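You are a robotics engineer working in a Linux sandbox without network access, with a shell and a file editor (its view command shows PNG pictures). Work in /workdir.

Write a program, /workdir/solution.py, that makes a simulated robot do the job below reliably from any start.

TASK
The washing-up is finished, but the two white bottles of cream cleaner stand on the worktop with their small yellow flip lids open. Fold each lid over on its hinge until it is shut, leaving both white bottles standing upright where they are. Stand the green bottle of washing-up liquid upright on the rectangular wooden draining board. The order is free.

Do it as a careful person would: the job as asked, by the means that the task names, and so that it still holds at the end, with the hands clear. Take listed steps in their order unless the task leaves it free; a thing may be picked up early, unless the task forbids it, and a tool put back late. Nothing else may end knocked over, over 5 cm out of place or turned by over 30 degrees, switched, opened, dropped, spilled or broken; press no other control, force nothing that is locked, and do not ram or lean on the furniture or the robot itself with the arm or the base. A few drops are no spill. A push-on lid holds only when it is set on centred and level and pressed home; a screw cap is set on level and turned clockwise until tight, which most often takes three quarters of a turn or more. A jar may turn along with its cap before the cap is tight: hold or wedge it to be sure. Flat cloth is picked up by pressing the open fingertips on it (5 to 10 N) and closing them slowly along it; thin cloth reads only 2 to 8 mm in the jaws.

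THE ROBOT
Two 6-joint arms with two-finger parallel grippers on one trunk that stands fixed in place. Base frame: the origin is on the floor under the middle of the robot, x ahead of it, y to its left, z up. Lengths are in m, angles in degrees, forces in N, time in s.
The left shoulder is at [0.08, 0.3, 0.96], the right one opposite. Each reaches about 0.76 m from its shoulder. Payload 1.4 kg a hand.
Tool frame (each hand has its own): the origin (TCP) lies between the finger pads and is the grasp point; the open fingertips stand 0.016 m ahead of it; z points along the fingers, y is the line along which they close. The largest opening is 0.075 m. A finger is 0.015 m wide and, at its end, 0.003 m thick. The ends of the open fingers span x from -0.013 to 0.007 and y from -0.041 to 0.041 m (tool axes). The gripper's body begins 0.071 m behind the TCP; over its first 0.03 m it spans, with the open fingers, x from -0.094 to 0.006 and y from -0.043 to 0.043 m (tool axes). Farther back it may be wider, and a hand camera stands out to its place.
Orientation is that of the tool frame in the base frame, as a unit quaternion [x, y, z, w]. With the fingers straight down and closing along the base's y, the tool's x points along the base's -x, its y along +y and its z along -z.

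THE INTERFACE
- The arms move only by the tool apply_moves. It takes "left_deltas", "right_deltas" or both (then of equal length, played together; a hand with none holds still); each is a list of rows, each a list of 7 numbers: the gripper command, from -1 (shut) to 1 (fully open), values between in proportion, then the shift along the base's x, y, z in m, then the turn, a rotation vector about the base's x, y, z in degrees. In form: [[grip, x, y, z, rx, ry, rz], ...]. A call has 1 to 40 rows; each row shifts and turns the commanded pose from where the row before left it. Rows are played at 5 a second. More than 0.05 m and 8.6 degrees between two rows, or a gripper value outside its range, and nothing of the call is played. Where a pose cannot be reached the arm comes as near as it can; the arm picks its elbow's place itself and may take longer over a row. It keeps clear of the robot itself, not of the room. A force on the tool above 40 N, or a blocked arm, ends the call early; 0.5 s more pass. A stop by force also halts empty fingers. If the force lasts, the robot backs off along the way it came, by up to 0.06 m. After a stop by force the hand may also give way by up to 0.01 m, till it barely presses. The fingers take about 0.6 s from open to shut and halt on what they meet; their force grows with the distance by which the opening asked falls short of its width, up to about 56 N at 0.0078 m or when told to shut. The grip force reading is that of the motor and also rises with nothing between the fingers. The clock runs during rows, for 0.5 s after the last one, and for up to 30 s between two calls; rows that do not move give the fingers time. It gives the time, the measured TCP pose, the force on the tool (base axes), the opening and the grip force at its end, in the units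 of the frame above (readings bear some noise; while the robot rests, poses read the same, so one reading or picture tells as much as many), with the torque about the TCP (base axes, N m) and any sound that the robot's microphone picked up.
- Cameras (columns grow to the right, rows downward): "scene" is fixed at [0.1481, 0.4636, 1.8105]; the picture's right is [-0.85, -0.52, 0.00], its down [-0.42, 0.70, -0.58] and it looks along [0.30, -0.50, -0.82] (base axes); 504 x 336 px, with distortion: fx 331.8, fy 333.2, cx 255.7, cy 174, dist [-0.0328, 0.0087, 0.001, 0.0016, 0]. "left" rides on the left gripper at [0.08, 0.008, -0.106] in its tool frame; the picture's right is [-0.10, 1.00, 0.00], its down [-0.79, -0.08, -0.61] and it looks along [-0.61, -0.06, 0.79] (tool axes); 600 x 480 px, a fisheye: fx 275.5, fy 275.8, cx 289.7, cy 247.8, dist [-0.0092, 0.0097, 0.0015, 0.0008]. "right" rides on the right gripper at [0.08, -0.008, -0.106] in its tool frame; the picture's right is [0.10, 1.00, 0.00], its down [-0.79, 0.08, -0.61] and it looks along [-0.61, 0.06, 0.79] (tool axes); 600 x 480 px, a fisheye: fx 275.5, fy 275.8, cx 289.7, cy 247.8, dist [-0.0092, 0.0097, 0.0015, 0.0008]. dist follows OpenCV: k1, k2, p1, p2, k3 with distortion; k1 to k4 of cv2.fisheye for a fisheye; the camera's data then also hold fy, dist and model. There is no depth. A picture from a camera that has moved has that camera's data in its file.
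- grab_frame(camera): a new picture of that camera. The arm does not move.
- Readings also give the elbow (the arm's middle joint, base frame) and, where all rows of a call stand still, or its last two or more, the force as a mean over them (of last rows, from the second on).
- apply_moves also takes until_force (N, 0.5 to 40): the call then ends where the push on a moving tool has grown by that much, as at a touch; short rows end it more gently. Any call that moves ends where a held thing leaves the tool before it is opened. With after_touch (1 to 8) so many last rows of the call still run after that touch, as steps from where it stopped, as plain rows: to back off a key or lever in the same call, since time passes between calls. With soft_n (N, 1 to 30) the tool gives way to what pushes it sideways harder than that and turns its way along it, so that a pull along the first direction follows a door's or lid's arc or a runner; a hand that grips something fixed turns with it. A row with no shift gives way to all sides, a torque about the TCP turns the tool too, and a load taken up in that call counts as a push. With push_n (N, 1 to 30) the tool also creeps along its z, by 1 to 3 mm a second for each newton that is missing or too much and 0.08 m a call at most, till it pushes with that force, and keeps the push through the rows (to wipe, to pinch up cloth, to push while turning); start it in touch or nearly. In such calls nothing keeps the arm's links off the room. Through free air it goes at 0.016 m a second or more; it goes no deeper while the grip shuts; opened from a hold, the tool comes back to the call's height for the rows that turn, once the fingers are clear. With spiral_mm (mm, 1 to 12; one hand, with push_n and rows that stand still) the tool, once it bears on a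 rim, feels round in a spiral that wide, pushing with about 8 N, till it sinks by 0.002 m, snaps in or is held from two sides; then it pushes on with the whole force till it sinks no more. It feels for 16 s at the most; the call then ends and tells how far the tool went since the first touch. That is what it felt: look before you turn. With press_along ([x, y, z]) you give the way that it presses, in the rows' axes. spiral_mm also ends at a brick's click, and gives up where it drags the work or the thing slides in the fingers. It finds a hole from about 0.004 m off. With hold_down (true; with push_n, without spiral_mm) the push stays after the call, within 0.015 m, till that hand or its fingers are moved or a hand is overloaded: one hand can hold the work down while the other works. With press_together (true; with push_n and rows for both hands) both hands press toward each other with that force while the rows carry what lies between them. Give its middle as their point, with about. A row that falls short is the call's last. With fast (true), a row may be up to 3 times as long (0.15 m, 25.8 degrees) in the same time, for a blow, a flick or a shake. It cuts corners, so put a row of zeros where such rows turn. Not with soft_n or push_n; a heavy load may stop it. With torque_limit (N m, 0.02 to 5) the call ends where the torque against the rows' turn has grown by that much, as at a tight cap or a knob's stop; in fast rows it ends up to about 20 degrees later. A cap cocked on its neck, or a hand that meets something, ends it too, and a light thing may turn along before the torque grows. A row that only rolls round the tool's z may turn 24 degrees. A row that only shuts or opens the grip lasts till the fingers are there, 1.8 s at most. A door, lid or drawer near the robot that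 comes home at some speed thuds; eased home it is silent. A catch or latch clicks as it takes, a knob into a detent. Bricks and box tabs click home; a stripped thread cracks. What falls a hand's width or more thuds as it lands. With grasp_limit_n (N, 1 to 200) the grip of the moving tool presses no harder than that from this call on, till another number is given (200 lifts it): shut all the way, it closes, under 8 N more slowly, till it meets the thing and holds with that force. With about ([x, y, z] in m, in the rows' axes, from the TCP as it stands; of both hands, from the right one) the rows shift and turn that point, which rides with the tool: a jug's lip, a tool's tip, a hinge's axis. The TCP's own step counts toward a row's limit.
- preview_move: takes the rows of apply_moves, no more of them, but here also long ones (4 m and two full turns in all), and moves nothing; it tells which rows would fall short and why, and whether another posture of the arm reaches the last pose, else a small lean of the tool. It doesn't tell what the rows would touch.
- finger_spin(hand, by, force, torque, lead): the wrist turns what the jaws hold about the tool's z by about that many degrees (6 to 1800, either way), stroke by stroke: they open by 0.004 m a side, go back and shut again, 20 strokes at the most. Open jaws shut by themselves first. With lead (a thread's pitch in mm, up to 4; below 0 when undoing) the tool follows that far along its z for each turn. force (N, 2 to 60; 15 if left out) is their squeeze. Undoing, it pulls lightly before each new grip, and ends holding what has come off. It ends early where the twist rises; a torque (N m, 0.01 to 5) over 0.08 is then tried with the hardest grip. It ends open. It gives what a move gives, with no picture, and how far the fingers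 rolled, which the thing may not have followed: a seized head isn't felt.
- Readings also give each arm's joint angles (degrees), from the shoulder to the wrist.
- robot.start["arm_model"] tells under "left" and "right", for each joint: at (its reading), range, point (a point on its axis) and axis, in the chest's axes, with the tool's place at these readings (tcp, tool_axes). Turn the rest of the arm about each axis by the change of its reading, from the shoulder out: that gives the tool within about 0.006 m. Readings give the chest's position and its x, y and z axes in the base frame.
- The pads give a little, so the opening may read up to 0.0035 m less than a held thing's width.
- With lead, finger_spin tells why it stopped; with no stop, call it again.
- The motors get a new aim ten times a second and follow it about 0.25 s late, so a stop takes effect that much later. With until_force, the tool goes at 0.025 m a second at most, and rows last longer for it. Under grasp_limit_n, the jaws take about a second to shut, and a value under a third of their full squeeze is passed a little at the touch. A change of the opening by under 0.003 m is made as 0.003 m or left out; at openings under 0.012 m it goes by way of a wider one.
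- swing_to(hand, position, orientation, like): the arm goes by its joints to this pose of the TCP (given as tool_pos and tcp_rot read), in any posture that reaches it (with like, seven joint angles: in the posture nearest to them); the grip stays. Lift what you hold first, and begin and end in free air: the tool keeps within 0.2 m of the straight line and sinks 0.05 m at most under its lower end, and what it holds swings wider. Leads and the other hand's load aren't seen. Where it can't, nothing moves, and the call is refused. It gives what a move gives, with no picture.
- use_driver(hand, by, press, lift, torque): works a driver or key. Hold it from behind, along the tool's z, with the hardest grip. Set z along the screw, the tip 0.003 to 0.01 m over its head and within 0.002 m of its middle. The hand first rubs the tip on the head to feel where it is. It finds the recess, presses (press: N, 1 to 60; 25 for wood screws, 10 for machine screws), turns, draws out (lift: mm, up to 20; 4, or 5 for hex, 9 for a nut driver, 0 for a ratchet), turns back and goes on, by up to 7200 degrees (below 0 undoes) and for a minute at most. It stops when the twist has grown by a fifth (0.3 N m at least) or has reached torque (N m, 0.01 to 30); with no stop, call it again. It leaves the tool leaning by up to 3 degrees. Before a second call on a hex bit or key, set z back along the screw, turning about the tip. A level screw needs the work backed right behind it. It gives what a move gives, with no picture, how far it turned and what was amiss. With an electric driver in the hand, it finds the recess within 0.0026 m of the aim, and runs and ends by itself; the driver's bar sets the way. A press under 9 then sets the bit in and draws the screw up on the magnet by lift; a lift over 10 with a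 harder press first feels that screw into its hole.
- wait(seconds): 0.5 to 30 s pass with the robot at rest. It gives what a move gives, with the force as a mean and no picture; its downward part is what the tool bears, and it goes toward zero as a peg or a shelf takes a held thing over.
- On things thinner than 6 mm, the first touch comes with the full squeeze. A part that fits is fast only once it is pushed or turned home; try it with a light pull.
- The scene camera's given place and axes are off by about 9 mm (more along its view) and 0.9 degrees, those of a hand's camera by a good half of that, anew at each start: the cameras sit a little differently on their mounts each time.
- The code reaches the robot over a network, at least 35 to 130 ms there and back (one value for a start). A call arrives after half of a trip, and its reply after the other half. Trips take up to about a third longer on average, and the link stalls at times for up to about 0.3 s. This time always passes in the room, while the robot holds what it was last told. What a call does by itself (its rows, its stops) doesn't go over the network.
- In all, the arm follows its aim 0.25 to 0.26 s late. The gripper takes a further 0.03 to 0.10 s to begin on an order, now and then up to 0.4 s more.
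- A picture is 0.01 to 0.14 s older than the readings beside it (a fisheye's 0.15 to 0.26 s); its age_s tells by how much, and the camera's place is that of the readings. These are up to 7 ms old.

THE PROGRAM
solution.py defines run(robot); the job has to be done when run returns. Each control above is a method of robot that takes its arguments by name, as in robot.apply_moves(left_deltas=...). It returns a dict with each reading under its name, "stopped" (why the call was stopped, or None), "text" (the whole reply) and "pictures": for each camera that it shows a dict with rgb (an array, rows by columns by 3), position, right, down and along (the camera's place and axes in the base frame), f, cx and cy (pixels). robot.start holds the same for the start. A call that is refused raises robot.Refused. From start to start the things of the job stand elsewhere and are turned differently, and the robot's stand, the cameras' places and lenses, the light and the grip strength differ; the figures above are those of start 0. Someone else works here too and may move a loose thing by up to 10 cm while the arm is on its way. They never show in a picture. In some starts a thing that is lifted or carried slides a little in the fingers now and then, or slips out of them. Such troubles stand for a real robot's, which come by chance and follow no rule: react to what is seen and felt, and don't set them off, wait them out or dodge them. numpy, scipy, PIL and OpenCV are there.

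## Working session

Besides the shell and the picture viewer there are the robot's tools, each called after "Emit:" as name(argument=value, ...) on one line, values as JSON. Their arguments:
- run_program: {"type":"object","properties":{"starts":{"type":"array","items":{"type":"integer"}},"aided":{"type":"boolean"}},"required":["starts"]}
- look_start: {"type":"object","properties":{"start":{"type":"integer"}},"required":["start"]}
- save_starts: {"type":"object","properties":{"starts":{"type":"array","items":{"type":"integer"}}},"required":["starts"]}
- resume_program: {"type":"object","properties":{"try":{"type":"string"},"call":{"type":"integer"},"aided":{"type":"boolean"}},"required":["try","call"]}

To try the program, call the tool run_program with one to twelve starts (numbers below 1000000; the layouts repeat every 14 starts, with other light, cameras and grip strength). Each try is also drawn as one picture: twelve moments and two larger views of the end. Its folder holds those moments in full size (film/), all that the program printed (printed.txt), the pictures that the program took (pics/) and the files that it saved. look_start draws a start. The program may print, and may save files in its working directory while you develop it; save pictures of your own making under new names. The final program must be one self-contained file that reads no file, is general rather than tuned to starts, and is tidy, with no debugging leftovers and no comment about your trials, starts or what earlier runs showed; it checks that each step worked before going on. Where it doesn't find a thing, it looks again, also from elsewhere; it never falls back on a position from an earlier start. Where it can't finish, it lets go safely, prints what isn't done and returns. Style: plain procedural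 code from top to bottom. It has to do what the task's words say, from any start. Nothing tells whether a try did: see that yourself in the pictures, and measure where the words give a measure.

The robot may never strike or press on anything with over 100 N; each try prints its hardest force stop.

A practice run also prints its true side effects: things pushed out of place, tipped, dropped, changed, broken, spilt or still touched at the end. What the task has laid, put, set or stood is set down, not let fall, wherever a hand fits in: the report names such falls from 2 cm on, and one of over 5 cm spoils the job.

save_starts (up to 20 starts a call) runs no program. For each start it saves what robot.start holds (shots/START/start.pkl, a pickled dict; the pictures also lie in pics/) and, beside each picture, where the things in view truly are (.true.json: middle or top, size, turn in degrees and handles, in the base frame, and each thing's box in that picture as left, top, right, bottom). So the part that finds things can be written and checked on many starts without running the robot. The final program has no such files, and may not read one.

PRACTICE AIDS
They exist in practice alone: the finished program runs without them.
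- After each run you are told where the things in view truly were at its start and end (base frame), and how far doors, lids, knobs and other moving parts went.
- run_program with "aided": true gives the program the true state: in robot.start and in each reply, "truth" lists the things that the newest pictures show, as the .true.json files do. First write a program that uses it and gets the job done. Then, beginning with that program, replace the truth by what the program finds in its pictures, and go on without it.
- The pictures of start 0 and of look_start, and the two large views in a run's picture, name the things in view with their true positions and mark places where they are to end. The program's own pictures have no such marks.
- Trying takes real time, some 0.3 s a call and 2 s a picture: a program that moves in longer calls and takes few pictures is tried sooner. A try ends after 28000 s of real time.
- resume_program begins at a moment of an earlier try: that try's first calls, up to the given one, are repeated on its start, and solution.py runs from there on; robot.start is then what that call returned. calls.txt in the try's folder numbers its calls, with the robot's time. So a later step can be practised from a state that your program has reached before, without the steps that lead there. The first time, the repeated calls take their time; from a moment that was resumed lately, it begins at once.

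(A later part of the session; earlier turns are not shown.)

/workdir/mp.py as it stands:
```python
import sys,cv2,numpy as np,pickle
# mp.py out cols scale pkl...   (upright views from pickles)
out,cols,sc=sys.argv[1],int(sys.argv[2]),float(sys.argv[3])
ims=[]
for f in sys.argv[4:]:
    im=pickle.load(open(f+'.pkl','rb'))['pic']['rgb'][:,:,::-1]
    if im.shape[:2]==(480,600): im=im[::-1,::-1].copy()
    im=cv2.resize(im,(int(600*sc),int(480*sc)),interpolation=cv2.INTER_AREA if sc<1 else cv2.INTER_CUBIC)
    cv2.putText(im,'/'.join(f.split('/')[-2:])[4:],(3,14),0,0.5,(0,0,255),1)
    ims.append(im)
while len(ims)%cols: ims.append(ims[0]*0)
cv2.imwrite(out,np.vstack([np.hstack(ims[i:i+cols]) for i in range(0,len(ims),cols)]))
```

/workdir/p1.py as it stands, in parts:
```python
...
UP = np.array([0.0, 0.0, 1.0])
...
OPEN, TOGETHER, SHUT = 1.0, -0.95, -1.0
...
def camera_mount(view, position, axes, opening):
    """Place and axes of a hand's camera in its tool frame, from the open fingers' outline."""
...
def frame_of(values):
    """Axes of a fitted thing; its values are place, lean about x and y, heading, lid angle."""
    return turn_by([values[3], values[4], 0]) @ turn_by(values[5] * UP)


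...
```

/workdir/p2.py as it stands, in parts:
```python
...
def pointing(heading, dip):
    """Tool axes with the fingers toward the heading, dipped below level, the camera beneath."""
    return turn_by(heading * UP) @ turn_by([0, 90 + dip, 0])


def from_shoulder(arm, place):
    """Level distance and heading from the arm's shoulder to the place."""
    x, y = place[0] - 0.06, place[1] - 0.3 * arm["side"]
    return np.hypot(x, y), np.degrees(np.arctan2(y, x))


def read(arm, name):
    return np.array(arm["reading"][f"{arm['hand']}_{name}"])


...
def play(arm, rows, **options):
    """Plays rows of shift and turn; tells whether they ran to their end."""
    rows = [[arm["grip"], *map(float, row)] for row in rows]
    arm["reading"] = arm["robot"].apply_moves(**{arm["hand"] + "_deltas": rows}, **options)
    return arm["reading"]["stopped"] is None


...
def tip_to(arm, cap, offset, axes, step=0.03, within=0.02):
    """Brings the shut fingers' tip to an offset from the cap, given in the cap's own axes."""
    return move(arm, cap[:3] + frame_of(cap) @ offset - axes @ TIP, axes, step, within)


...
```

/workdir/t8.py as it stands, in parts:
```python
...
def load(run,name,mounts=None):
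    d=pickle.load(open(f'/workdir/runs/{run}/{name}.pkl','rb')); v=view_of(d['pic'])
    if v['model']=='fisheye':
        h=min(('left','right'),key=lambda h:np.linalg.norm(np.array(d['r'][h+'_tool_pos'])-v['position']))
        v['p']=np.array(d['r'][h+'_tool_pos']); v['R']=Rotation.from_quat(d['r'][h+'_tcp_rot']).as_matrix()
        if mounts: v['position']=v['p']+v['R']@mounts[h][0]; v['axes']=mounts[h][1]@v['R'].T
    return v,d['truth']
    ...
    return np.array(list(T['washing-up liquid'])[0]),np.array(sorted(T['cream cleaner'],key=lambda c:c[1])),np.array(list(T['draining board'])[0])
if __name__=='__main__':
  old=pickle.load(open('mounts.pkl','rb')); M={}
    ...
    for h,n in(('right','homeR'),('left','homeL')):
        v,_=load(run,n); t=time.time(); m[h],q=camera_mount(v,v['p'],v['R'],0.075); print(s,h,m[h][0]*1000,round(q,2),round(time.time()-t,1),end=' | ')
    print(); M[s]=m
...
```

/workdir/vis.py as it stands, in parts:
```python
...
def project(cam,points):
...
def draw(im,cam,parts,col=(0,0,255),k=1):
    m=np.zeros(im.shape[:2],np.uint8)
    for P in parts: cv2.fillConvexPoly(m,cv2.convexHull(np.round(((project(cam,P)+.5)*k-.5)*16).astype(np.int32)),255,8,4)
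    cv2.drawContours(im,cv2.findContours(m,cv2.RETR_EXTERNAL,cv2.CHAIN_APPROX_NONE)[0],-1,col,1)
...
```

```bash
cd /workdir && cat > lg.py <<'EOF'
import sys,re
# lg.py run from to : compact log
L=open(f'runs/{sys.argv[1]}/log.txt').read().replace('array(','').replace('\n        ',' ').split('\n')
a,b=int(sys.argv[2]),int(sys.argv[3]); k=0; mode=sys.argv[4] if len(sys.argv)>4 else ''
for l in L:
    m=re.match(r' *(\d+) (t|picture)',l)
    if m: k=int(m.group(1))
    if a<=k<=b and ' picture ' not in l:
        if 'g' not in mode: l=re.sub(r' G \[[^]]*\] tilt \S+ foot \S+','',l)
        if 'l' not in mode: l=re.sub(r' L[12] \S+\[[^]]*\]','',l)
        elif 'p' not in mode: l=re.sub(r'( L[12] [-0-9.]+)\[[^]]*\]',r'\1',l)
        if 'f' not in mode: l=re.sub(r' F\[[^]]*\]','',l)
        l=re.sub(r' t[0-9.]+ ',' ',l); l=re.sub(r'(\d\.\d{3})\d',r'\1',l)
        print(re.sub(r' +',' ',l if m else f'{k} '+l))
EOF
python3 lg.py 015_start1 48 130 l
```

```text
 48 r n7 g1.00 d[-93 -38 4] r[ -4 40 -10] -> [ 0.268 -0.279 1.132] y0.5 d39.1 r0.1 w0.074/0 L1 120.0 L2 120.0
 49 l n6 g1.00 d[115 -72 14] r[-4 -9 13] -> [0.381 0.207 1.152 ] y-17.1 d28.8 r-0.1 w0.074/0 L1 120.0 L2 120.0
50 find_cap [ 0.556 0.172 1.066 0.814 3.839 0.805 116.047]
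 51 l n8 g1.00 d[ 84 16 -34] r[-12 -17 -37] -> [0.467 0.222 1.123] y-53.6 d7.7 r-0.5 w0.074/0 L1 120.0 L2 120.0
52 find_cap [ 0.563 0.167 1.079 -0.388 4.537 -0.834 117.380]
 53 l n4 g-0.95 d[0 0 0] r[0 0 0] -> [0.468 0.222 1.123 ] y-53.9 d7.3 r0.1 w0.001/0 L1 120.0 L2 120.0
 54 l n3 g-0.95 d[ 23 -42 -7] r[0 0 0] -> [0.489 0.181 1.110] y-54.7 d8.5 r-0.7 w0.001/0 L1 120.0 L2 120.0
 55 l n2 g-0.95 d[ 2 -1 6] r[ 0 -1 0] -> [0.492 0.180 1.115] y-54.4 d8.0 r-0.0 w0.001/0 L1 120.0 L2 120.0
 56 l n10 g-0.95 d[44 0 1] r[0 0 0] -> [0.535 0.181 1.120] y-54.3 d7.7 r0.4 w0.001/0 L1 65.6 L2 120.0
 57 l n7 g-0.95 d[ 27 -2 -10] r[0 1 0] -> [0.561 0.179 1.110] y-54.3 d8.0 r0.1 w0.001/0 L1 10.9 L2 120.0
 58 l n3 g-0.95 d[ 2 0 -9] r[0 0 0] -> [0.564 0.179 1.108] y-54.3 d7.4 r0.8 w0.001/0 L1 7.0 L2 120.0
 59 l n2 g-0.95 d[ 0 0 30] r[0 1 0] -> [0.564 0.178 1.129] y-54.1 d8.4 r-0.7 w0.001/0 L1 7.0 L2 120.0
 60 l n2 g-0.95 d[1 1 8] r[ 0 -1 0] -> [0.565 0.179 1.141] y-54.3 d8.1 r-0.1 w0.001/0 L1 7.0 L2 120.0
61 find_cap [ 0.561 0.169 1.087 -1.242 4.478 -4.294 9.010]
 62 l n2 g-0.95 d[-3 3 4] r[0 0 0] -> [0.564 0.180 1.140] y-54.5 d8.1 r-0.5 w0.001/0 L1 7.0 L2 120.0
 63 l n2 g-0.95 d[-1 1 5] r[ 0 -1 0] -> [0.564 0.182 1.141] y-54.4 d8.3 r-0.4 w0.001/0 L1 7.0 L2 120.0
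 64 l n2 g-0.95 d[-1 0 4] r[0 0 0] -> [0.564 0.182 1.144] y-54.3 d8.2 r0.2 w0.001/0 L1 7.0 L2 120.0
 65 l n5 g-0.95 d[0 0 0] r[0 0 0] -> [0.563 0.182 1.150] y-54.3 d7.8 r0.8 w0.001/0 L1 5.2 L2 120.0
 66 l n2 g-0.95 d[ 0 0 -5] r[0 1 0] -> [0.562 0.182 1.150] y-54.4 d7.7 r0.7 w0.001/0 L1 5.2 L2 120.0
 67 l n2 g-0.95 d[ 0 0 -5] r[0 1 0] -> [0.563 0.182 1.148 ] y-54.3 d7.9 r0.1 w0.001/0 L1 5.2 L2 120.0
68 find_cap [ 0.560 0.169 1.086 2.096 5.598 -6.884 5.771]
 69 l n2 g-0.95 d[ 0 -3 -4] r[0 0 0] -> [0.562 0.180 1.142] y-54.5 d8.1 r-0.2 w0.001/0 L1 5.2 L2 120.0
 70 l n5 g-0.95 d[0 0 0] r[0 0 0] -> [0.564 0.181 1.134 ] y-54.8 d8.3 r-0.7 w0.001/0 L1 5.3 L2 120.0
 71 l n2 g-0.95 d[-1 -2 10] r[ 0 -1 0] -> [0.564 0.180 1.141] y-54.3 d8.4 r-0.6 w0.001/0 L1 5.3 L2 120.0
72 find_cap [ 0.560 0.167 1.087 0.462 5.098 -6.986 4.068]
 73 l n2 g-0.95 d[-2 -2 4] r[ 0 -1 0] -> [0.563 0.177 1.145 ] y-54.5 d8.1 r-0.2 w0.001/0 L1 5.3 L2 120.0
 74 l n5 g-0.95 d[0 0 0] r[0 0 0] -> [0.562 0.177 1.150] y-54.4 d7.7 r0.5 w0.001/0 L1 5.3 L2 120.0
 75 l n2 g-0.95 d[ 0 1 -5] r[0 1 0] -> [0.562 0.178 1.149] y-54.4 d7.7 r0.5 w0.001/0 L1 5.3 L2 120.0
76 find_cap [ 0.560 0.169 1.085 2.425 5.801 -10.826 6.250]
 77 l n2 g-0.95 d[ 1 0 -5] r[0 1 0] -> [0.561 0.177 1.146] y-54.5 d8.0 r-0.1 w0.001/0 L1 5.3 L2 120.0
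 78 l n2 g-0.95 d[ 2 0 -3] r[0 0 0] -> [0.562 0.178 1.143] y-54.1 d8.2 r-0.2 w0.001/0 L1 5.3 L2 120.0
 79 l n5 g-0.95 d[0 0 0] r[0 0 0] -> [0.567 0.176 1.141 ] y-54.2 d8.3 r-0.2 w0.001/0 L1 10.9 L2 120.0
 80 l n2 g-0.95 d[-4 1 3] r[0 0 0] -> [0.566 0.177 1.140] y-54.2 d8.2 r-0.4 w0.001/0 L1 10.9 L2 120.0
 81 l n2 g-0.95 d[-3 0 3] r[0 0 0] -> [0.562 0.177 1.143] y-54.3 d8.1 r0.2 w0.001/0 L1 10.9 L2 120.0
82 find_cap [ 0.560 0.170 1.086 1.903 6.069 -13.121 10.925]
 83 l n2 g-0.95 d[1 2 1] r[0 0 0] -> [0.562 0.178 1.143] y-54.4 d8.0 r0.2 w0.001/0 L1 10.9 L2 120.0
 84 l n5 g-0.95 d[0 0 0] r[0 0 0] -> [0.561 0.179 1.143 ] y-54.9 d7.8 r0.2 w0.001/0 L1 5.3 L2 120.0
 85 l n2 g-0.95 d[2 0 1] r[0 0 1] -> [0.562 0.179 1.144 ] y-54.4 d8.0 r-0.0 w0.001/0 L1 5.3 L2 120.0
86 find_cap [ 0.560 0.169 1.086 1.335 5.846 -16.658 5.014]
 87 l n2 g-0.95 d[ 1 -1 1] r[0 0 0] -> [0.563 0.179 1.146] y-54.4 d7.9 r0.2 w0.001/0 L1 5.3 L2 120.0
 88 l n5 g-0.95 d[0 0 0] r[0 0 0] -> [0.566 0.179 1.136] y-53.8 d8.7 r-0.7 w0.001/0 click L1 -0.0 L2 120.0
 89 l n2 g-0.95 d[-1 1 1] r[ 0 -1 -1] -> [0.565 0.178 1.142] y-54.3 d7.8 r0.2 w0.001/0 L1 -0.0 L2 120.0
 90 l n5 g-0.95 d[-89 43 9] r[0 0 0] -> [0.474 0.221 1.156] y-54.5 d7.6 r0.5 w0.001/0 L1 -0.0 L2 120.0
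91 find_cap [ 0.559 0.167 1.080 -1.835 3.566 -2.873 -0.258]
 92 l n5 g-0.95 d[-67 93 0] r[0 0 0] -> [0.405 0.315 1.156 ] y-54.3 d7.9 r0.3 w0.001/0 L1 -0.0 L2 120.0
 93 l n4 g1.00 d[0 0 0] r[0 0 0] -> [0.407 0.316 1.158] y-54.5 d7.6 r0.3 w0.074/0 L1 -0.0 L2 120.0
 94 l n7 g1.00 d[-138 -36 -18] r[20 23 24] -> [0.264 0.279 1.138] y-30.8 d38.3 r-0.2 w0.074/0 L1 -0.0 L2 120.0
 95 r n9 g1.00 d[124 175 22] r[ 3 -11 30] -> [ 0.390 -0.107 1.152] y29.8 d28.7 r0.4 w0.074/0 L1 -0.0 L2 120.0
96 find_cap [ 0.536 -0.025 1.091 -2.641 2.874 3.638 120.355]
 97 r n8 g1.00 d[74 19 -9] r[ 16 -14 40] -> [ 0.464 -0.085 1.144] y70.0 d7.9 r0.8 w0.074/0 L1 -0.0 L2 120.0
98 find_cap [ 0.536 -0.032 1.102 0.316 -3.955 2.238 116.917]
 99 r n4 g-0.95 d[0 0 0] r[0 0 0] -> [ 0.465 -0.084 1.147] y70.3 d7.5 r0.1 w0.001/0 L1 -0.0 L2 120.0
100 r n3 g-0.95 d[ 0 36 -19] r[-1 0 0] -> [ 0.465 -0.051 1.135] y70.2 d7.7 r-0.7 w0.001/0 L1 -0.0 L2 120.0
101 r n2 g-0.95 d[-1 2 -7] r[0 1 0] -> [ 0.465 -0.049 1.128] y69.9 d8.1 r-0.3 w0.001/0 L1 -0.0 L2 120.0
102 r n10 g-0.95 d[44 2 7] r[0 0 0] -> [ 0.506 -0.044 1.130] y69.9 d7.9 r0.2 w0.001/0 L1 -0.0 L2 72.6
103 r n7 g-0.95 d[29 -2 3] r[0 0 0] -> [ 0.536 -0.047 1.134] y69.7 d8.0 r0.7 w0.001/0 L1 -0.0 L2 26.2
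104 r n3 g-0.95 d[ 2 1 -9] r[ 0 -1 0] -> [ 0.538 -0.046 1.130] y69.9 d7.6 r-0.3 w0.001/0 L1 -0.0 L2 20.1
105 r n3 g-0.95 d[-4 0 31] r[0 0 0] -> [ 0.535 -0.047 1.150] y70.3 d8.6 r0.8 w0.001/0 L1 -0.0 L2 19.6
106 r n2 g-0.95 d[ 0 1 11] r[ 0 -1 0] -> [ 0.534 -0.046 1.162] y70.3 d8.1 r-0.0 w0.001/0 L1 -0.0 L2 19.6
107 find_cap [ 0.526 -0.042 1.099 0.658 -3.410 0.371 6.229]
108 r n2 g-0.95 d[ -9 -11 -4] r[0 0 0] -> [ 0.528 -0.054 1.154] y69.7 d8.5 r0.1 w0.001/0 L1 -0.0 L2 19.6
109 r n2 g-0.95 d[-2 -3 4] r[0 0 0] -> [ 0.527 -0.058 1.158] y69.6 d8.1 r0.0 w0.001/0 L1 -0.0 L2 19.6
110 r n5 g-0.95 d[0 0 0] r[0 0 0] -> [ 0.523 -0.061 1.164] y69.9 d7.4 r-0.9 w0.001/0 L1 -0.0 L2 5.2
111 r n2 g-0.95 d[ 2 4 -6] r[0 1 0] -> [ 0.525 -0.059 1.159] y69.9 d8.1 r0.1 w0.001/0 L1 -0.0 L2 5.2
112 find_cap None
113 r n2 g-0.95 d[ 9 13 2] r[0 0 0] -> [ 0.535 -0.046 1.160] y69.8 d7.9 r-0.2 w0.001/0 L1 -0.0 L2 5.2
114 r n5 g-0.95 d[-78 -50 2] r[0 0 0] -> [ 0.461 -0.091 1.161] y69.9 d8.2 r0.5 w0.001/0 L1 -0.0 L2 5.2
115 find_cap [ 0.539 -0.027 1.100 -1.741 -0.206 4.401 7.323]
116 r n5 g-0.95 d[-35 -95 0] r[0 0 0] -> [ 0.428 -0.186 1.156] y69.8 d8.6 r1.4 w0.001/0 L1 -0.0 L2 5.2
117 r n4 g1.00 d[0 0 0] r[0 0 0] -> [ 0.427 -0.186 1.159] y69.9 d8.5 r1.1 w0.074/0 L1 -0.0 L2 5.2
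118 r n12 g1.00 d[-157 -93 -20] r[-19 25 -68] -> [ 0.269 -0.280 1.141] y0.6 d37.8 r-0.5 w0.074/0 L1 -0.0 L2 5.2
119 r n9 g1.00 d[123 177 14] r[ 3 -9 30] -> [ 0.387 -0.107 1.150] y29.6 d28.6 r0.3 w0.074/0 L1 -0.0 L2 5.2
120 find_cap [ 0.546 -0.019 1.089 -2.878 1.396 -0.098 2.962]
121 r n8 g1.00 d[ 83 29 -11] r[ 16 -14 40] -> [ 0.468 -0.073 1.143] y70.3 d7.7 r0.3 w0.074/0 L1 -0.0 L2 5.2
122 r n2 g1.00 d[ 2 -5 -4] r[0 0 0] -> [ 0.471 -0.078 1.142] y70.3 d7.6 r-0.3 w0.074/0 L1 -0.0 L2 5.2
123 find_cap [ 0.539 -0.026 1.101 -1.909 -1.813 -0.581 6.499]
124 r n4 g-0.95 d[0 0 0] r[0 0 0] -> [ 0.472 -0.078 1.142] y70.3 d7.5 r-0.5 w0.001/0 L1 -0.0 L2 5.2
125 r n4 g-0.95 d[68 40 18] r[0 1 0] -> [ 0.540 -0.042 1.162] y69.9 d7.6 r-0.7 w0.001/0 L1 -0.0 L2 5.2
126 find_cap [ 0.532 -0.031 1.098 1.217 -2.845 -2.853 9.001 ]
127 r n2 g-0.95 d[-9 -4 -5] r[0 1 0] -> [ 0.537 -0.043 1.150] y70.0 d8.7 r0.9 w0.001/0 L1 -0.0 L2 5.2
128 r n2 g-0.95 d[-6 -3 8] r[ 0 -1 0] -> [ 0.529 -0.047 1.159] y69.6 d8.0 r-0.0 w0.001/0 L1 -0.0 L2 5.2
129 r n5 g-0.95 d[0 0 0] r[0 0 0] -> [ 0.525 -0.047 1.161] y69.8 d7.6 r-0.5 w0.001/0 L1 -0.0 L2 5.2
130 r n2 g-0.95 d[ 6 0 -4] r[0 1 0] -> [ 0.530 -0.047 1.160] y69.8 d7.9 r-0.1 w0.001/0 L1 -0.0 L2 5.2
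```

```bash
cd /workdir && for s in 6 11; do python3 lg.py 015_start$s 45 130 l | grep -E "find_cap|n5 g-0.95 d\[0 0 0\]" | cut -c1-150; echo; done; python3 mp.py tmp/m.png 4 0.7 runs/015_start1/{v52,v61,v82,v91,v98,v107,v112,v115}
```

```text
52 find_cap [ 0.502 0.089 1.123 -0.391 -0.933 -0.201 122.812]
54 find_cap [ 0.502 0.091 1.116 3.053 0.378 1.495 123.502]
63 find_cap [ 0.5 0.090 1.113 -0.210 -3.201 -2.353 14.961]
 67 l n5 g-0.95 d[0 0 0] r[0 0 0] -> [0.491 0.103 1.177 ] y-65.6 d7.2 r0.7 w0.001/0 L1 5.3 L2 120.0
69 find_cap [ 0.499 0.090 1.114 -1.564 -3.518 -2.581 5.595]
 71 l n5 g-0.95 d[0 0 0] r[0 0 0] -> [0.498 0.105 1.171] y-65.5 d8.2 r-0.4 w0.001/0 click L1 -0.0 L2 120.0
74 find_cap [ 0.499 0.095 1.117 0.656 -2.163 0.533 -0.769]
79 find_cap [ 0.481 -0.097 1.112 -1.431 1.017 2.600 120.329]
81 find_cap [ 0.480 -0.103 1.113 -1.991 -1.754 2.064 121.195 ]
91 find_cap [ 0.48 -0.103 1.109 -0.106 -2.467 -0.843 18.605 ]
 93 r n5 g-0.95 d[0 0 0] r[0 0 0] -> [ 0.477 -0.116 1.169] y65.5 d7.7 r-0.4 w0.001/0 L1 -0.0 L2 5.2
95 find_cap [ 0.480 -0.102 1.108 -2.770 -1.637 -2.510 7.263]
 97 r n5 g-0.95 d[0 0 0] r[0 0 0] -> [ 0.479 -0.115 1.166] y65.8 d8.2 r0.1 w0.001/0 click L1 -0.0 L2 -0.0
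100 find_cap [ 0.485 -0.095 1.112 0.835 -2.150 3.938 2.868]

51 find_cap [ 0.552 0.348 1.093 0.195 1.859 -0.812 118.455]
53 find_cap [ 0.552 0.350 1.097 0.013 0.385 -1.014 116.852]
62 find_cap [ 0.552 0.351 1.099 1.540 2.597 -1.927 11.268]
 66 l n5 g-0.95 d[0 0 0] r[0 0 0] -> [0.549 0.355 1.153] y-34.6 d8.1 r-0.0 w0.002/0 L1 5.1 L2 120.0
68 find_cap [ 0.552 0.352 1.097 2.104 5.615 -6.292 9.373]
 70 l n5 g-0.95 d[0 0 0] r[0 0 0] -> [0.553 0.357 1.153] y-34.8 d8.2 r-0.4 w0.002/0 click L1 -0.0 L2 120.0
73 find_cap [ 0.551 0.349 1.098 -0.427 -0.423 -2.430 -2.228]
78 find_cap [ 0.532 0.149 1.093 1.726 4.027 -1.591 121.013]
81 find_cap [ 0.532 0.152 1.098 -0.252 0.044 -0.995 118.402]
89 find_cap [ 0.531 0.154 1.099 3.044 1.555 -5.730 13.951]
 91 l n5 g-0.95 d[0 0 0] r[0 0 0] -> [0.532 0.163 1.158] y-57.8 d7.6 r0.1 w0.003/0 L1 -0.0 L2 5.3
93 find_cap [ 0.531 0.154 1.098 2.934 1.244 -5.325 6.375]
 95 l n5 g-0.95 d[0 0 0] r[0 0 0] -> [0.532 0.163 1.154] y-57.7 d8.0 r0.1 w0.003/0 L1 -0.0 L2 5.3
97 find_cap [ 0.532 0.153 1.099 2.301 2.334 -5.623 6.281]
 99 l n5 g-0.95 d[0 0 0] r[0 0 0] -> [0.532 0.163 1.157] y-57.6 d7.8 r0.1 w0.003/0 L1 -0.0 L2 5.3
101 find_cap [ 0.532 0.154 1.098 2.476 1.528 -5.35 6.28 ]
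103 l n5 g-0.95 d[0 0 0] r[0 0 0] -> [0.533 0.163 1.159] y-57.8 d8.0 r-0.1 w0.003/0 L1 -0.0 L2 12.9
105 find_cap [ 0.531 0.155 1.098 5.333 2.205 -13.050 14.003]
110 l n5 g-0.95 d[0 0 0] r[0 0 0] -> [0.530 0.161 1.165] y-57.7 d7.2 r1.0 w0.003/0 L1 -0.0 L2 5.3
113 find_cap [ 0.532 0.153 1.099 2.865 2.548 -15.301 6.640]
115 l n5 g-0.95 d[0 0 0] r[0 0 0] -> [0.534 0.162 1.144] y-57.6 d8.8 r-0.8 w0.003/0 click L1 -0.0 L2 -0.0
118 find_cap [ 0.531 0.152 1.098 -0.186 0.583 -0.981 -0.801]
```

View /workdir/tmp/m.png

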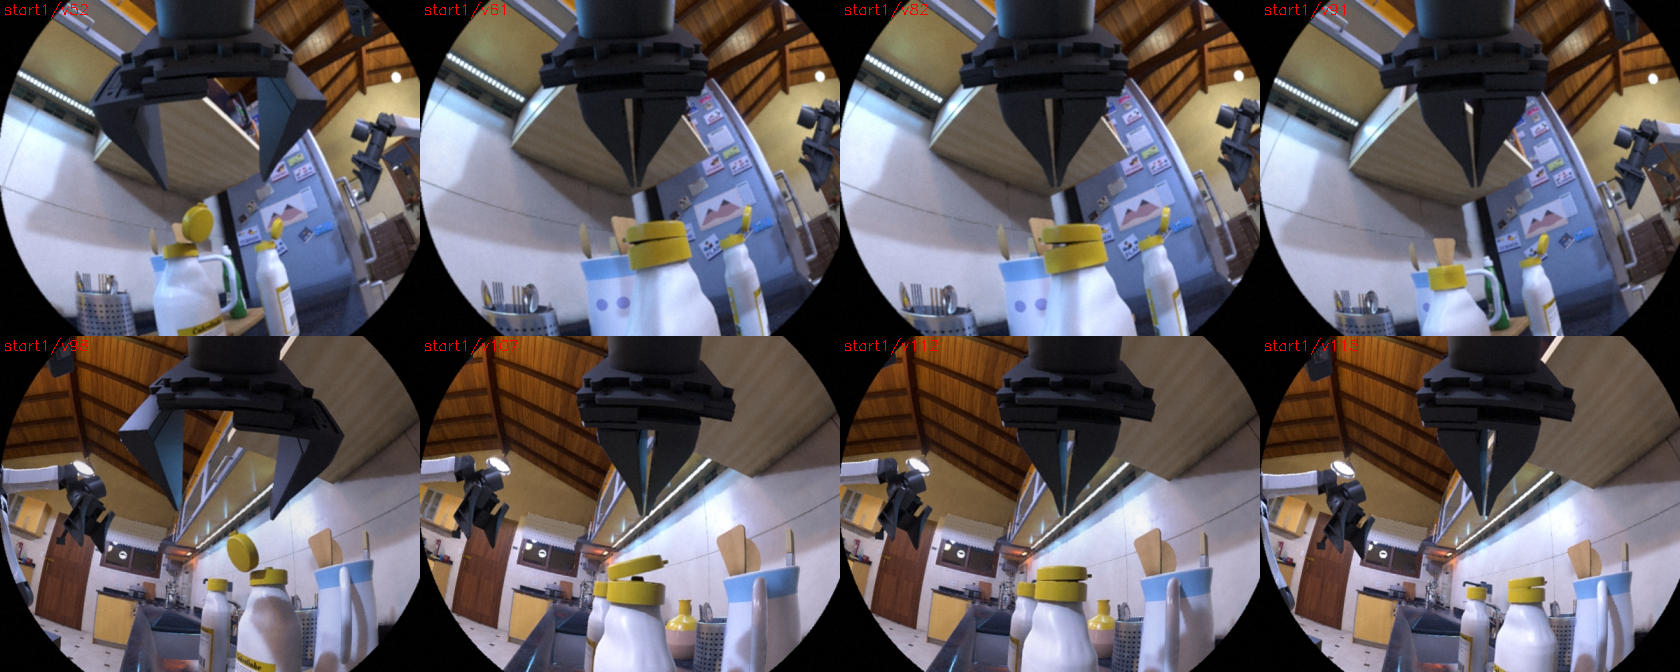

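```bash
cd /workdir && sed -n 88,93p runs/015_start11/calls.txt | cut -c1-200; cat > e11.py <<'EOF'
def run(robot):
    arm=dict(robot=robot,hand=HAND,side=1 if HAND=='left' else -1,reading=robot.start,grip=TOGETHER,mount_share=1)
    cap=np.array(CAP)
    axes=pointing(from_shoulder(arm,cap)[1]-DYAW*arm["side"],DIP)
    for s in SS:
        tip_to(arm,cap,np.array([AIM,0,H]),axes,within=0.002)
        d=np.r_[-UP,0,0,0]; rows=ROWS(s)
        play(arm,[d*v for v in rows],fast=max(rows)>0.05)
        if arm['reading'].get('heard') or arm['reading']['stopped']: print('RESULT',s,arm['reading'].get('heard'),arm['reading']['stopped']); break
    else: print('RESULT none')
EOF
cat > mk.sh <<'EOF'
#!/bin/bash
(cat p1.py p2.py; echo "$1"; cat e11.py dbg.py) > solution.py
EOF
chmod +x mk.sh; ./mk.sh "HAND='left';CAP=[0.532,0.152,1.098,0,0,0];DYAW=40;DIP=8;AIM=0.012;H=0.05;SS=np.arange(0.04,0.11,0.005);ROWS=lambda s:[s,s,0,-s,-s]"
```

```text
88 113.1 s apply_moves
89 113.3 s grab_frame
90 114.5 s apply_moves
91 116.2 s apply_moves
92 117.3 s apply_moves
93 117.4 s grab_frame
```

Emit:
resume_program(try="015_start11", call=91, aided=true)

```text
start 11: the program ran to its end; ended at 135 s after 15 calls; force stops 0; side effects: none; picture: runs/016_start11/film.png
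truly, at the start (base frame, m): cream cleaner flip lid middle [0.517, 0.351, 1.122], turned to 120.0 degrees (shut 0.0, open 150.0); second cream cleaner flip lid middle [0.497, 0.151, 1.122], turned to 120.0 degrees (shut 0.0, open 150.0); washing-up liquid middle [0.497, -0.141, 1.012], turned 98.0 degrees; draining board middle [0.75, 0.091, 0.91], turned -90.0 degrees; cream cleaner middle [0.55, 0.351, 1.003], turned 90.0 degrees; cream cleaner middle [0.53, 0.151, 1.003], turned 90.0 degrees; magnetic card middle [0.457, -0.498, 1.13], turned -180.0 degrees; end top drawer middle [0.61, -0.177, 0.735], slid to 0.0 (shut 0.0, open 0.4); sink cupboard right door middle [0.423, 0.298, 0.481], turned to 0.0 degrees (shut 0.0, open 100.0); wooden spatula middle [0.702, 0.198, 1.056], turned 164.0 degrees
truly, at the end (base frame, m): cream cleaner flip lid middle [0.55, 0.351, 1.11], turned to -0.0 degrees (shut 0.0, open 150.0); second cream cleaner flip lid middle [0.528, 0.151, 1.111], turned to -0.0 degrees (shut 0.0, open 150.0); washing-up liquid middle [0.709, -0.032, 1.032], turned 101.0 degrees; draining board middle [0.75, 0.091, 0.91], turned -90.0 degrees; cream cleaner middle [0.529, 0.151, 1.003], turned 90.0 degrees; wooden spatula middle [0.702, 0.198, 1.056], turned 164.0 degrees; pastry brush middle [0.751, 0.158, 1.05], turned -67.0 degrees; enamel jug middle [0.706, 0.171, 1.02], turned -148.0 degrees; cream cleaner middle [0.55, 0.351, 1.003], turned 90.0 degrees; wooden spoon middle [0.755, 0.222, 1.06], turned 63.0 degrees; magnetic card middle [0.457, -0.498, 1.13], turned -180.0 degrees; fork middle [0.774, 0.356, 0.992], turned 68.0 degrees; magnetic note pad middle [0.476, -0.498, 1.291], turned -180.0 degrees; magnetic card middle [0.541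, -0.498, 1.135], turned 180.0 degrees; fork middle [0.809, 0.345, 0.977], turned 153.0 degrees; soup spoon middle [0.836, 0.317, 0.991], turned -144.0 degrees
truly, parts that move: cream cleaner flip lid turns from 0 (shut) to 150 (open) degrees: 120 at the start, -0 to 120 on the way, -0 at the end; second cream cleaner flip lid turns from 0 (shut) to 150 (open) degrees: 120 at the start, -0 to 120 on the way, -0 at the end; end top drawer slides from 0 (shut) to 400 (open) mm: 0 at the start, 0 to 0 on the way, 0 at the end; sink cupboard right door turns from 0 (shut) to 100 (open) degrees: 0 at the start, 0 to 0 on the way, 0 at the end; worktop light switch turns from -10 (shut) to 10 (open) degrees: 10 at the start, 10 to 10 on the way, 10 at the end
RESULT 0.05999999999999999 click None
```

```bash
cd /workdir
python3 lg.py 016_start11 0 100 lp | sed -E 's/ L1 [-0-9.]+\[[^]]*\]//'; ls runs | tail -3
```

```text
 1 l n2 g-0.95 d[ 4 2 -1] r[0 0 0] -> [0.535 0.164 1.159] y-57.3 d8.2 r-0.2 w0.003/0 L2 5.3[0.51, 0.151, 1.107]
 2 l n2 g-0.95 d[ 1 0 -2] r[0 0 0] -> [0.535 0.164 1.159] y-57.3 d8.1 r-0.1 w0.003/0 L2 5.3[0.51, 0.151, 1.107]
 3 l n2 g-0.95 d[ 0 0 -2] r[0 0 0] -> [0.536 0.164 1.157] y-57.2 d7.9 r0.1 w0.003/0 L2 5.3[0.51, 0.151, 1.107]
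 4 l n5 g-0.95 d[0 0 0] r[0 0 0] -> [0.536 0.164 1.155] y-57.6 d7.8 r0.1 w0.003/0 L2 5.3[0.51, 0.151, 1.107]
 5 l n2 g-0.95 d[0 0 2] r[0 0 0] -> [0.536 0.165 1.155] y-57.3 d8.3 r-0.1 w0.003/0 L2 5.3[0.51, 0.151, 1.107]
 6 l n2 g-0.95 d[ 0 -1 2] r[0 0 0] -> [0.536 0.164 1.157] y-57.4 d8.0 r0.1 w0.003/0 L2 5.3[0.51, 0.151, 1.107]
 7 l n5 g-0.95 d[0 0 0] r[0 0 0] -> [0.534 0.163 1.158] y-57.7 d7.7 r0.3 w0.003/0 L2 5.3[0.51, 0.151, 1.107]
 8 l n2 g-0.95 d[ 2 1 -1] r[0 0 0] -> [0.536 0.164 1.157] y-57.4 d7.9 r0.1 w0.003/0 L2 5.3[0.51, 0.151, 1.107]
 9 l n5 g-0.95 d[0 0 0] r[0 0 0] -> [0.538 0.165 1.155] y-57.3 d8.1 r-0.1 w0.003/0 L2 5.3[0.511, 0.151, 1.107]
 10 l n2 g-0.95 d[-3 -1 2] r[0 0 0] -> [0.538 0.164 1.154] y-57.4 d8.3 r-0.4 w0.003/0 L2 5.3[0.511, 0.151, 1.107]
 11 l n2 g-0.95 d[-2 0 2] r[0 0 0] -> [0.537 0.164 1.156] y-57.3 d8.1 r-0.1 w0.003/0 L2 5.3[0.51, 0.151, 1.107]
 12 l n5 g-0.95 d[0 0 0] r[0 0 0] -> [0.533 0.164 1.160] y-57.3 d7.7 r0.5 w0.003/0 L2 5.3[0.508, 0.151, 1.107]
 13 l n2 g-0.95 d[ 3 0 -4] r[0 1 0] -> [0.534 0.163 1.159] y-57.3 d7.9 r0.2 w0.003/0 L2 5.3[0.509, 0.151, 1.107]
 14 l n2 g-0.95 d[ 1 1 -3] r[0 0 0] -> [0.536 0.164 1.156] y-57.5 d8.1 r-0.2 w0.003/0 L2 5.3[0.51, 0.151, 1.107]
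 15 l n5 g-0.95 d[0 0 0] r[0 0 0] -> [0.537 0.164 1.155] y-57.8 d8.1 r-0.3 w0.003/0 click L2 -0.0[0.511, 0.151, 1.107]
15 
015_start11
015_start6
016_start11
```

```bash
cd /workdir && ./mk.sh "HAND='left';CAP=[0.532,0.152,1.098,0,0,0];DYAW=40;DIP=8;AIM=0.009;H=0.05;SS=np.arange(0.06,0.15,0.01);ROWS=lambda s:[s,0,-s]"
```

```text
(no output)
```

Emit:
resume_program(try="015_start11", call=91, aided=true)

```text
start 11: the program ran to its end; ended at 129 s after 11 calls; force stops 0; side effects: none; picture: runs/017_start11/film.png
truly, at the start (base frame, m): cream cleaner flip lid middle [0.517, 0.351, 1.122], turned to 120.0 degrees (shut 0.0, open 150.0); second cream cleaner flip lid middle [0.497, 0.151, 1.122], turned to 120.0 degrees (shut 0.0, open 150.0); washing-up liquid middle [0.497, -0.141, 1.012], turned 98.0 degrees; draining board middle [0.75, 0.091, 0.91], turned -90.0 degrees; cream cleaner middle [0.55, 0.351, 1.003], turned 90.0 degrees; cream cleaner middle [0.53, 0.151, 1.003], turned 90.0 degrees; magnetic card middle [0.457, -0.498, 1.13], turned -180.0 degrees; end top drawer middle [0.61, -0.177, 0.735], slid to 0.0 (shut 0.0, open 0.4); sink cupboard right door middle [0.423, 0.298, 0.481], turned to 0.0 degrees (shut 0.0, open 100.0); wooden spatula middle [0.702, 0.198, 1.056], turned 164.0 degrees
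truly, at the end (base frame, m): cream cleaner flip lid middle [0.55, 0.351, 1.11], turned to -0.0 degrees (shut 0.0, open 150.0); second cream cleaner flip lid middle [0.53, 0.151, 1.11], turned to -0.0 degrees (shut 0.0, open 150.0); washing-up liquid middle [0.709, -0.032, 1.032], turned 101.0 degrees; draining board middle [0.75, 0.091, 0.91], turned -90.0 degrees; cream cleaner middle [0.53, 0.151, 1.003], turned 90.0 degrees; wooden spatula middle [0.702, 0.198, 1.056], turned 164.0 degrees; pastry brush middle [0.751, 0.158, 1.05], turned -67.0 degrees; enamel jug middle [0.706, 0.171, 1.02], turned -148.0 degrees; cream cleaner middle [0.55, 0.351, 1.003], turned 90.0 degrees; wooden spoon middle [0.755, 0.222, 1.06], turned 63.0 degrees; magnetic card middle [0.457, -0.498, 1.13], turned -180.0 degrees; fork middle [0.774, 0.356, 0.992], turned 68.0 degrees; magnetic note pad middle [0.476, -0.498, 1.291], turned -180.0 degrees; magnetic card middle [0.541, -0.498, 1.135], turned 180.0 degrees; fork middle [0.809, 0.345, 0.977], turned 153.0 degrees; soup spoon middle [0.836, 0.317, 0.991], turned -144.0 degrees
truly, parts that move: cream cleaner flip lid turns from 0 (shut) to 150 (open) degrees: 120 at the start, -0 to 120 on the way, -0 at the end; second cream cleaner flip lid turns from 0 (shut) to 150 (open) degrees: 120 at the start, -0 to 120 on the way, -0 at the end; end top drawer slides from 0 (shut) to 400 (open) mm: 0 at the start, 0 to 0 on the way, 0 at the end; sink cupboard right door turns from 0 (shut) to 100 (open) degrees: 0 at the start, 0 to 0 on the way, 0 at the end
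RESULT 0.08999999999999998 click None
```

```bash
cd /workdir && python3 lg.py 017_start11 0 100 lp | sed -E 's/ L1 [-0-9.]+\[[^]]*\]//' | grep -v " n2 "; grep " n3 " runs/017_start11/log.txt | cut -c1-14; tail -12 runs/017_start11/calls.txt
```

```text
 2 l n3 g-0.95 d[0 0 0] r[0 0 0] -> [0.533 0.164 1.156] y-57.4 d8.2 r-0.2 w0.003/0 L2 5.3[0.51, 0.151, 1.107]
 4 l n3 g-0.95 d[0 0 0] r[0 0 0] -> [0.534 0.164 1.156] y-57.3 d8.2 r-0.2 w0.003/0 L2 23.7[0.51, 0.151, 1.107]
 9 l n3 g-0.95 d[0 0 0] r[0 0 0] -> [0.527 0.163 1.164] y-57.8 d7.6 r1.1 w0.003/0 L2 5.3[0.509, 0.151, 1.107]
 11 l n3 g-0.95 d[0 0 0] r[0 0 0] -> [0.533 0.163 1.155] y-57.4 d7.9 r0.1 w0.003/0 click L2 -0.0[0.51, 0.151, 1.107]
11 
  2 t118.5 l n
  4 t120.9 l n
  9 t126.3 l n
 11 t128.7 l n
91 116.2 s apply_moves
92 117.3 s apply_moves
93 118.5 s apply_moves
94 119.6 s apply_moves
95 120.9 s apply_moves
96 121.9 s apply_moves
97 123.0 s apply_moves
98 124.1 s apply_moves
99 125.1 s apply_moves
100 126.3 s apply_moves
101 127.4 s apply_moves
102 128.7 s apply_moves
```

```bash
cd /workdir && ./mk.sh "HAND='left';CAP=[0.532,0.152,1.098,0,0,0];DYAW=15;DIP=8;AIM=0.009;H=0.05;SS=np.arange(0.06,0.15,0.01);ROWS=lambda s:[s,0,-s]"
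```

```text
(no output)
```

Emit:
resume_program(try="015_start11", call=91, aided=true)

```text
start 11: the program ran to its end; ended at 144 s after 24 calls; force stops 0; side effects: none; picture: runs/018_start11/film.png
truly, at the start (base frame, m): cream cleaner flip lid middle [0.517, 0.351, 1.122], turned to 120.0 degrees (shut 0.0, open 150.0); second cream cleaner flip lid middle [0.497, 0.151, 1.122], turned to 120.0 degrees (shut 0.0, open 150.0); washing-up liquid middle [0.497, -0.141, 1.012], turned 98.0 degrees; draining board middle [0.75, 0.091, 0.91], turned -90.0 degrees; cream cleaner middle [0.55, 0.351, 1.003], turned 90.0 degrees; cream cleaner middle [0.53, 0.151, 1.003], turned 90.0 degrees; magnetic card middle [0.457, -0.498, 1.13], turned -180.0 degrees; end top drawer middle [0.61, -0.177, 0.735], slid to 0.0 (shut 0.0, open 0.4); sink cupboard right door middle [0.423, 0.298, 0.481], turned to 0.0 degrees (shut 0.0, open 100.0); wooden spatula middle [0.702, 0.198, 1.056], turned 164.0 degrees
truly, at the end (base frame, m): cream cleaner flip lid middle [0.55, 0.351, 1.11], turned to -0.0 degrees (shut 0.0, open 150.0); second cream cleaner flip lid middle [0.534, 0.15, 1.111], turned to -0.0 degrees (shut 0.0, open 150.0); washing-up liquid middle [0.709, -0.032, 1.032], turned 101.0 degrees; draining board middle [0.75, 0.091, 0.91], turned -90.0 degrees; cream cleaner middle [0.532, 0.15, 1.003], turned 90.0 degrees; wooden spatula middle [0.702, 0.198, 1.056], turned 164.0 degrees; pastry brush middle [0.751, 0.158, 1.05], turned -67.0 degrees; enamel jug middle [0.706, 0.171, 1.02], turned -148.0 degrees; cream cleaner middle [0.55, 0.351, 1.003], turned 90.0 degrees; wooden spoon middle [0.755, 0.222, 1.06], turned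 63.0 degrees; magnetic card middle [0.457, -0.498, 1.13], turned -180.0 degrees; fork middle [0.774, 0.356, 0.992], turned 68.0 degrees; magnetic note pad middle [0.476, -0.498, 1.291], turned -180.0 degrees; magnetic card middle [0.541, -0.498, 1.135], turned 180.0 degrees; fork middle [0.809, 0.345, 0.977], turned 153.0 degrees; soup spoon middle [0.836, 0.317, 0.991], turned -144.0 degrees
truly, parts that move: cream cleaner flip lid turns from 0 (shut) to 150 (open) degrees: 120 at the start, -0 to 120 on the way, -0 at the end; second cream cleaner flip lid turns from 0 (shut) to 150 (open) degrees: 120 at the start, -0 to 120 on the way, -0 at the end; end top drawer slides from 0 (shut) to 400 (open) mm: 0 at the start, 0 to 0 on the way, 0 at the end; sink cupboard right door turns from 0 (shut) to 100 (open) degrees: 0 at the start, 0 to 0 on the way, 0 at the end
RESULT 0.11999999999999997 click None
```

```bash
cd /workdir && python3 lg.py 018_start11 0 100 lp | sed -E 's/ L1 [-0-9.]+\[[^]]*\]//' | grep -v " n2 "
```

```text
 1 l n5 g-0.95 d[-4 -3 -1] r[ 0 0 25] -> [0.531 0.160 1.153] y-32.6 d8.8 r-0.5 w0.003/0 L2 5.3[0.51, 0.151, 1.107]
 3 l n3 g-0.95 d[0 0 0] r[0 0 0] -> [0.526 0.160 1.155] y-32.0 d8.0 r-0.0 w0.003/0 L2 5.3[0.51, 0.151, 1.107]
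 7 l n3 g-0.95 d[0 0 0] r[0 0 0] -> [0.529 0.159 1.149] y-32.5 d8.6 r-0.2 w0.003/0 L2 5.3[0.51, 0.151, 1.107]
 9 l n3 g-0.95 d[0 0 0] r[0 0 0] -> [0.528 0.16 1.157] y-32.5 d8.4 r-0.2 w0.003/0 L2 5.3[0.51, 0.151, 1.107]
 13 l n3 g-0.95 d[0 0 0] r[0 0 0] -> [0.530 0.160 1.152] y-32.4 d7.8 r-0.1 w0.003/0 L2 5.3[0.51, 0.151, 1.107]
 16 l n3 g-0.95 d[0 0 0] r[0 0 0] -> [0.531 0.159 1.162] y-32.2 d7.3 r0.2 w0.003/0 L2 16.0[0.51, 0.151, 1.107]
 19 l n3 g-0.95 d[0 0 0] r[0 0 0] -> [0.526 0.160 1.153] y-32.7 d8.5 r-0.2 w0.003/0 L2 5.3[0.51, 0.151, 1.107]
 24 l n3 g-0.95 d[0 0 0] r[0 0 0] -> [0.534 0.158 1.157] y-32.4 d7.2 r0.3 w0.003/0 click L2 -0.0[0.519, 0.153, 1.108]
24 
```

```bash
cd /workdir && cat > t14.py <<'EOF'
from t8 import *
from vis import draw
import re,glob,os
def looks(run,fn='find_cap'):
    """(k, view, logged result, truth) for each logged call of fn"""
    L=open(f'runs/{run}/log.txt').read().replace('\n        ',' ').split('\n'); M={}; out=[]
    for l in L:
        m=re.match(r' *(\d+) picture (\w+)',l)
        if m: k,h=int(m.group(1)),m.group(2)
        if 'camera_mount' in l:
            v,_=load(run,f'v{k}'); m_,q=camera_mount(v,v['p'],v['R'],0.075)
            if q>M.get(h+'q',-1): M[h]=m_; M[h+'q']=q
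        if fn in l:
            v,T=load(run,f'v{k}',M); x=re.findall(r'-?\d+\.\d*(?:e-?\d+)?',l.split(fn)[1])
            out.append((k,v,np.array(x,float) if x else None,T))
    return out
def crop(v,shape,x,size):
    im=v['rgb'][:,:,::-1].copy(); k=3; im=cv2.resize(im,None,fx=k,fy=k,interpolation=cv2.INTER_CUBIC)
    P=[x[:3]+p@frame_of(x).T for p in shape(x,True)[0]]; draw(im,v,P,k=k)
    uv=project(v,np.vstack(P))*k; c=((uv.min(0)+uv.max(0))/2).astype(int); r=int((uv.max(0)-uv.min(0)).max()*0.75)
    im=cv2.copyMakeBorder(im,r,r,r,r,0)[max(c[1],0):c[1]+2*r,max(c[0],0):c[0]+2*r]
    im=cv2.resize(im,(size,size),interpolation=cv2.INTER_AREA)
    return im[::-1,::-1].copy() if v['model']=='fisheye' else im
def sheet(ims,cols,out='tmp/m.png'):
    ims=list(ims)
    while len(ims)%cols: ims.append(ims[0]*0)
    cv2.imwrite(out,np.vstack([np.hstack(ims[i:i+cols]) for i in range(0,len(ims),cols)]))
if __name__=='__main__':
    ims=[]
    for run,ks in (('015_start1',(61,82,91,107,112,115,126)),('015_start6',(63,69,91,95,100)),('015_start11',(68,105,113,118))):
        last=None
        for k,v,x,T in looks(run):
            if k in ks:
                y=x if x is not None else last
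                im=crop(v,cap_shape,y,300); cv2.putText(im,f'{run[9:]}:{k}',(3,14),0,0.5,(0,0,255),1); ims.append(im)
            if x is not None: last=x
    sheet(ims,6)
EOF
python3 t14.py
```

```text
(no output)
```

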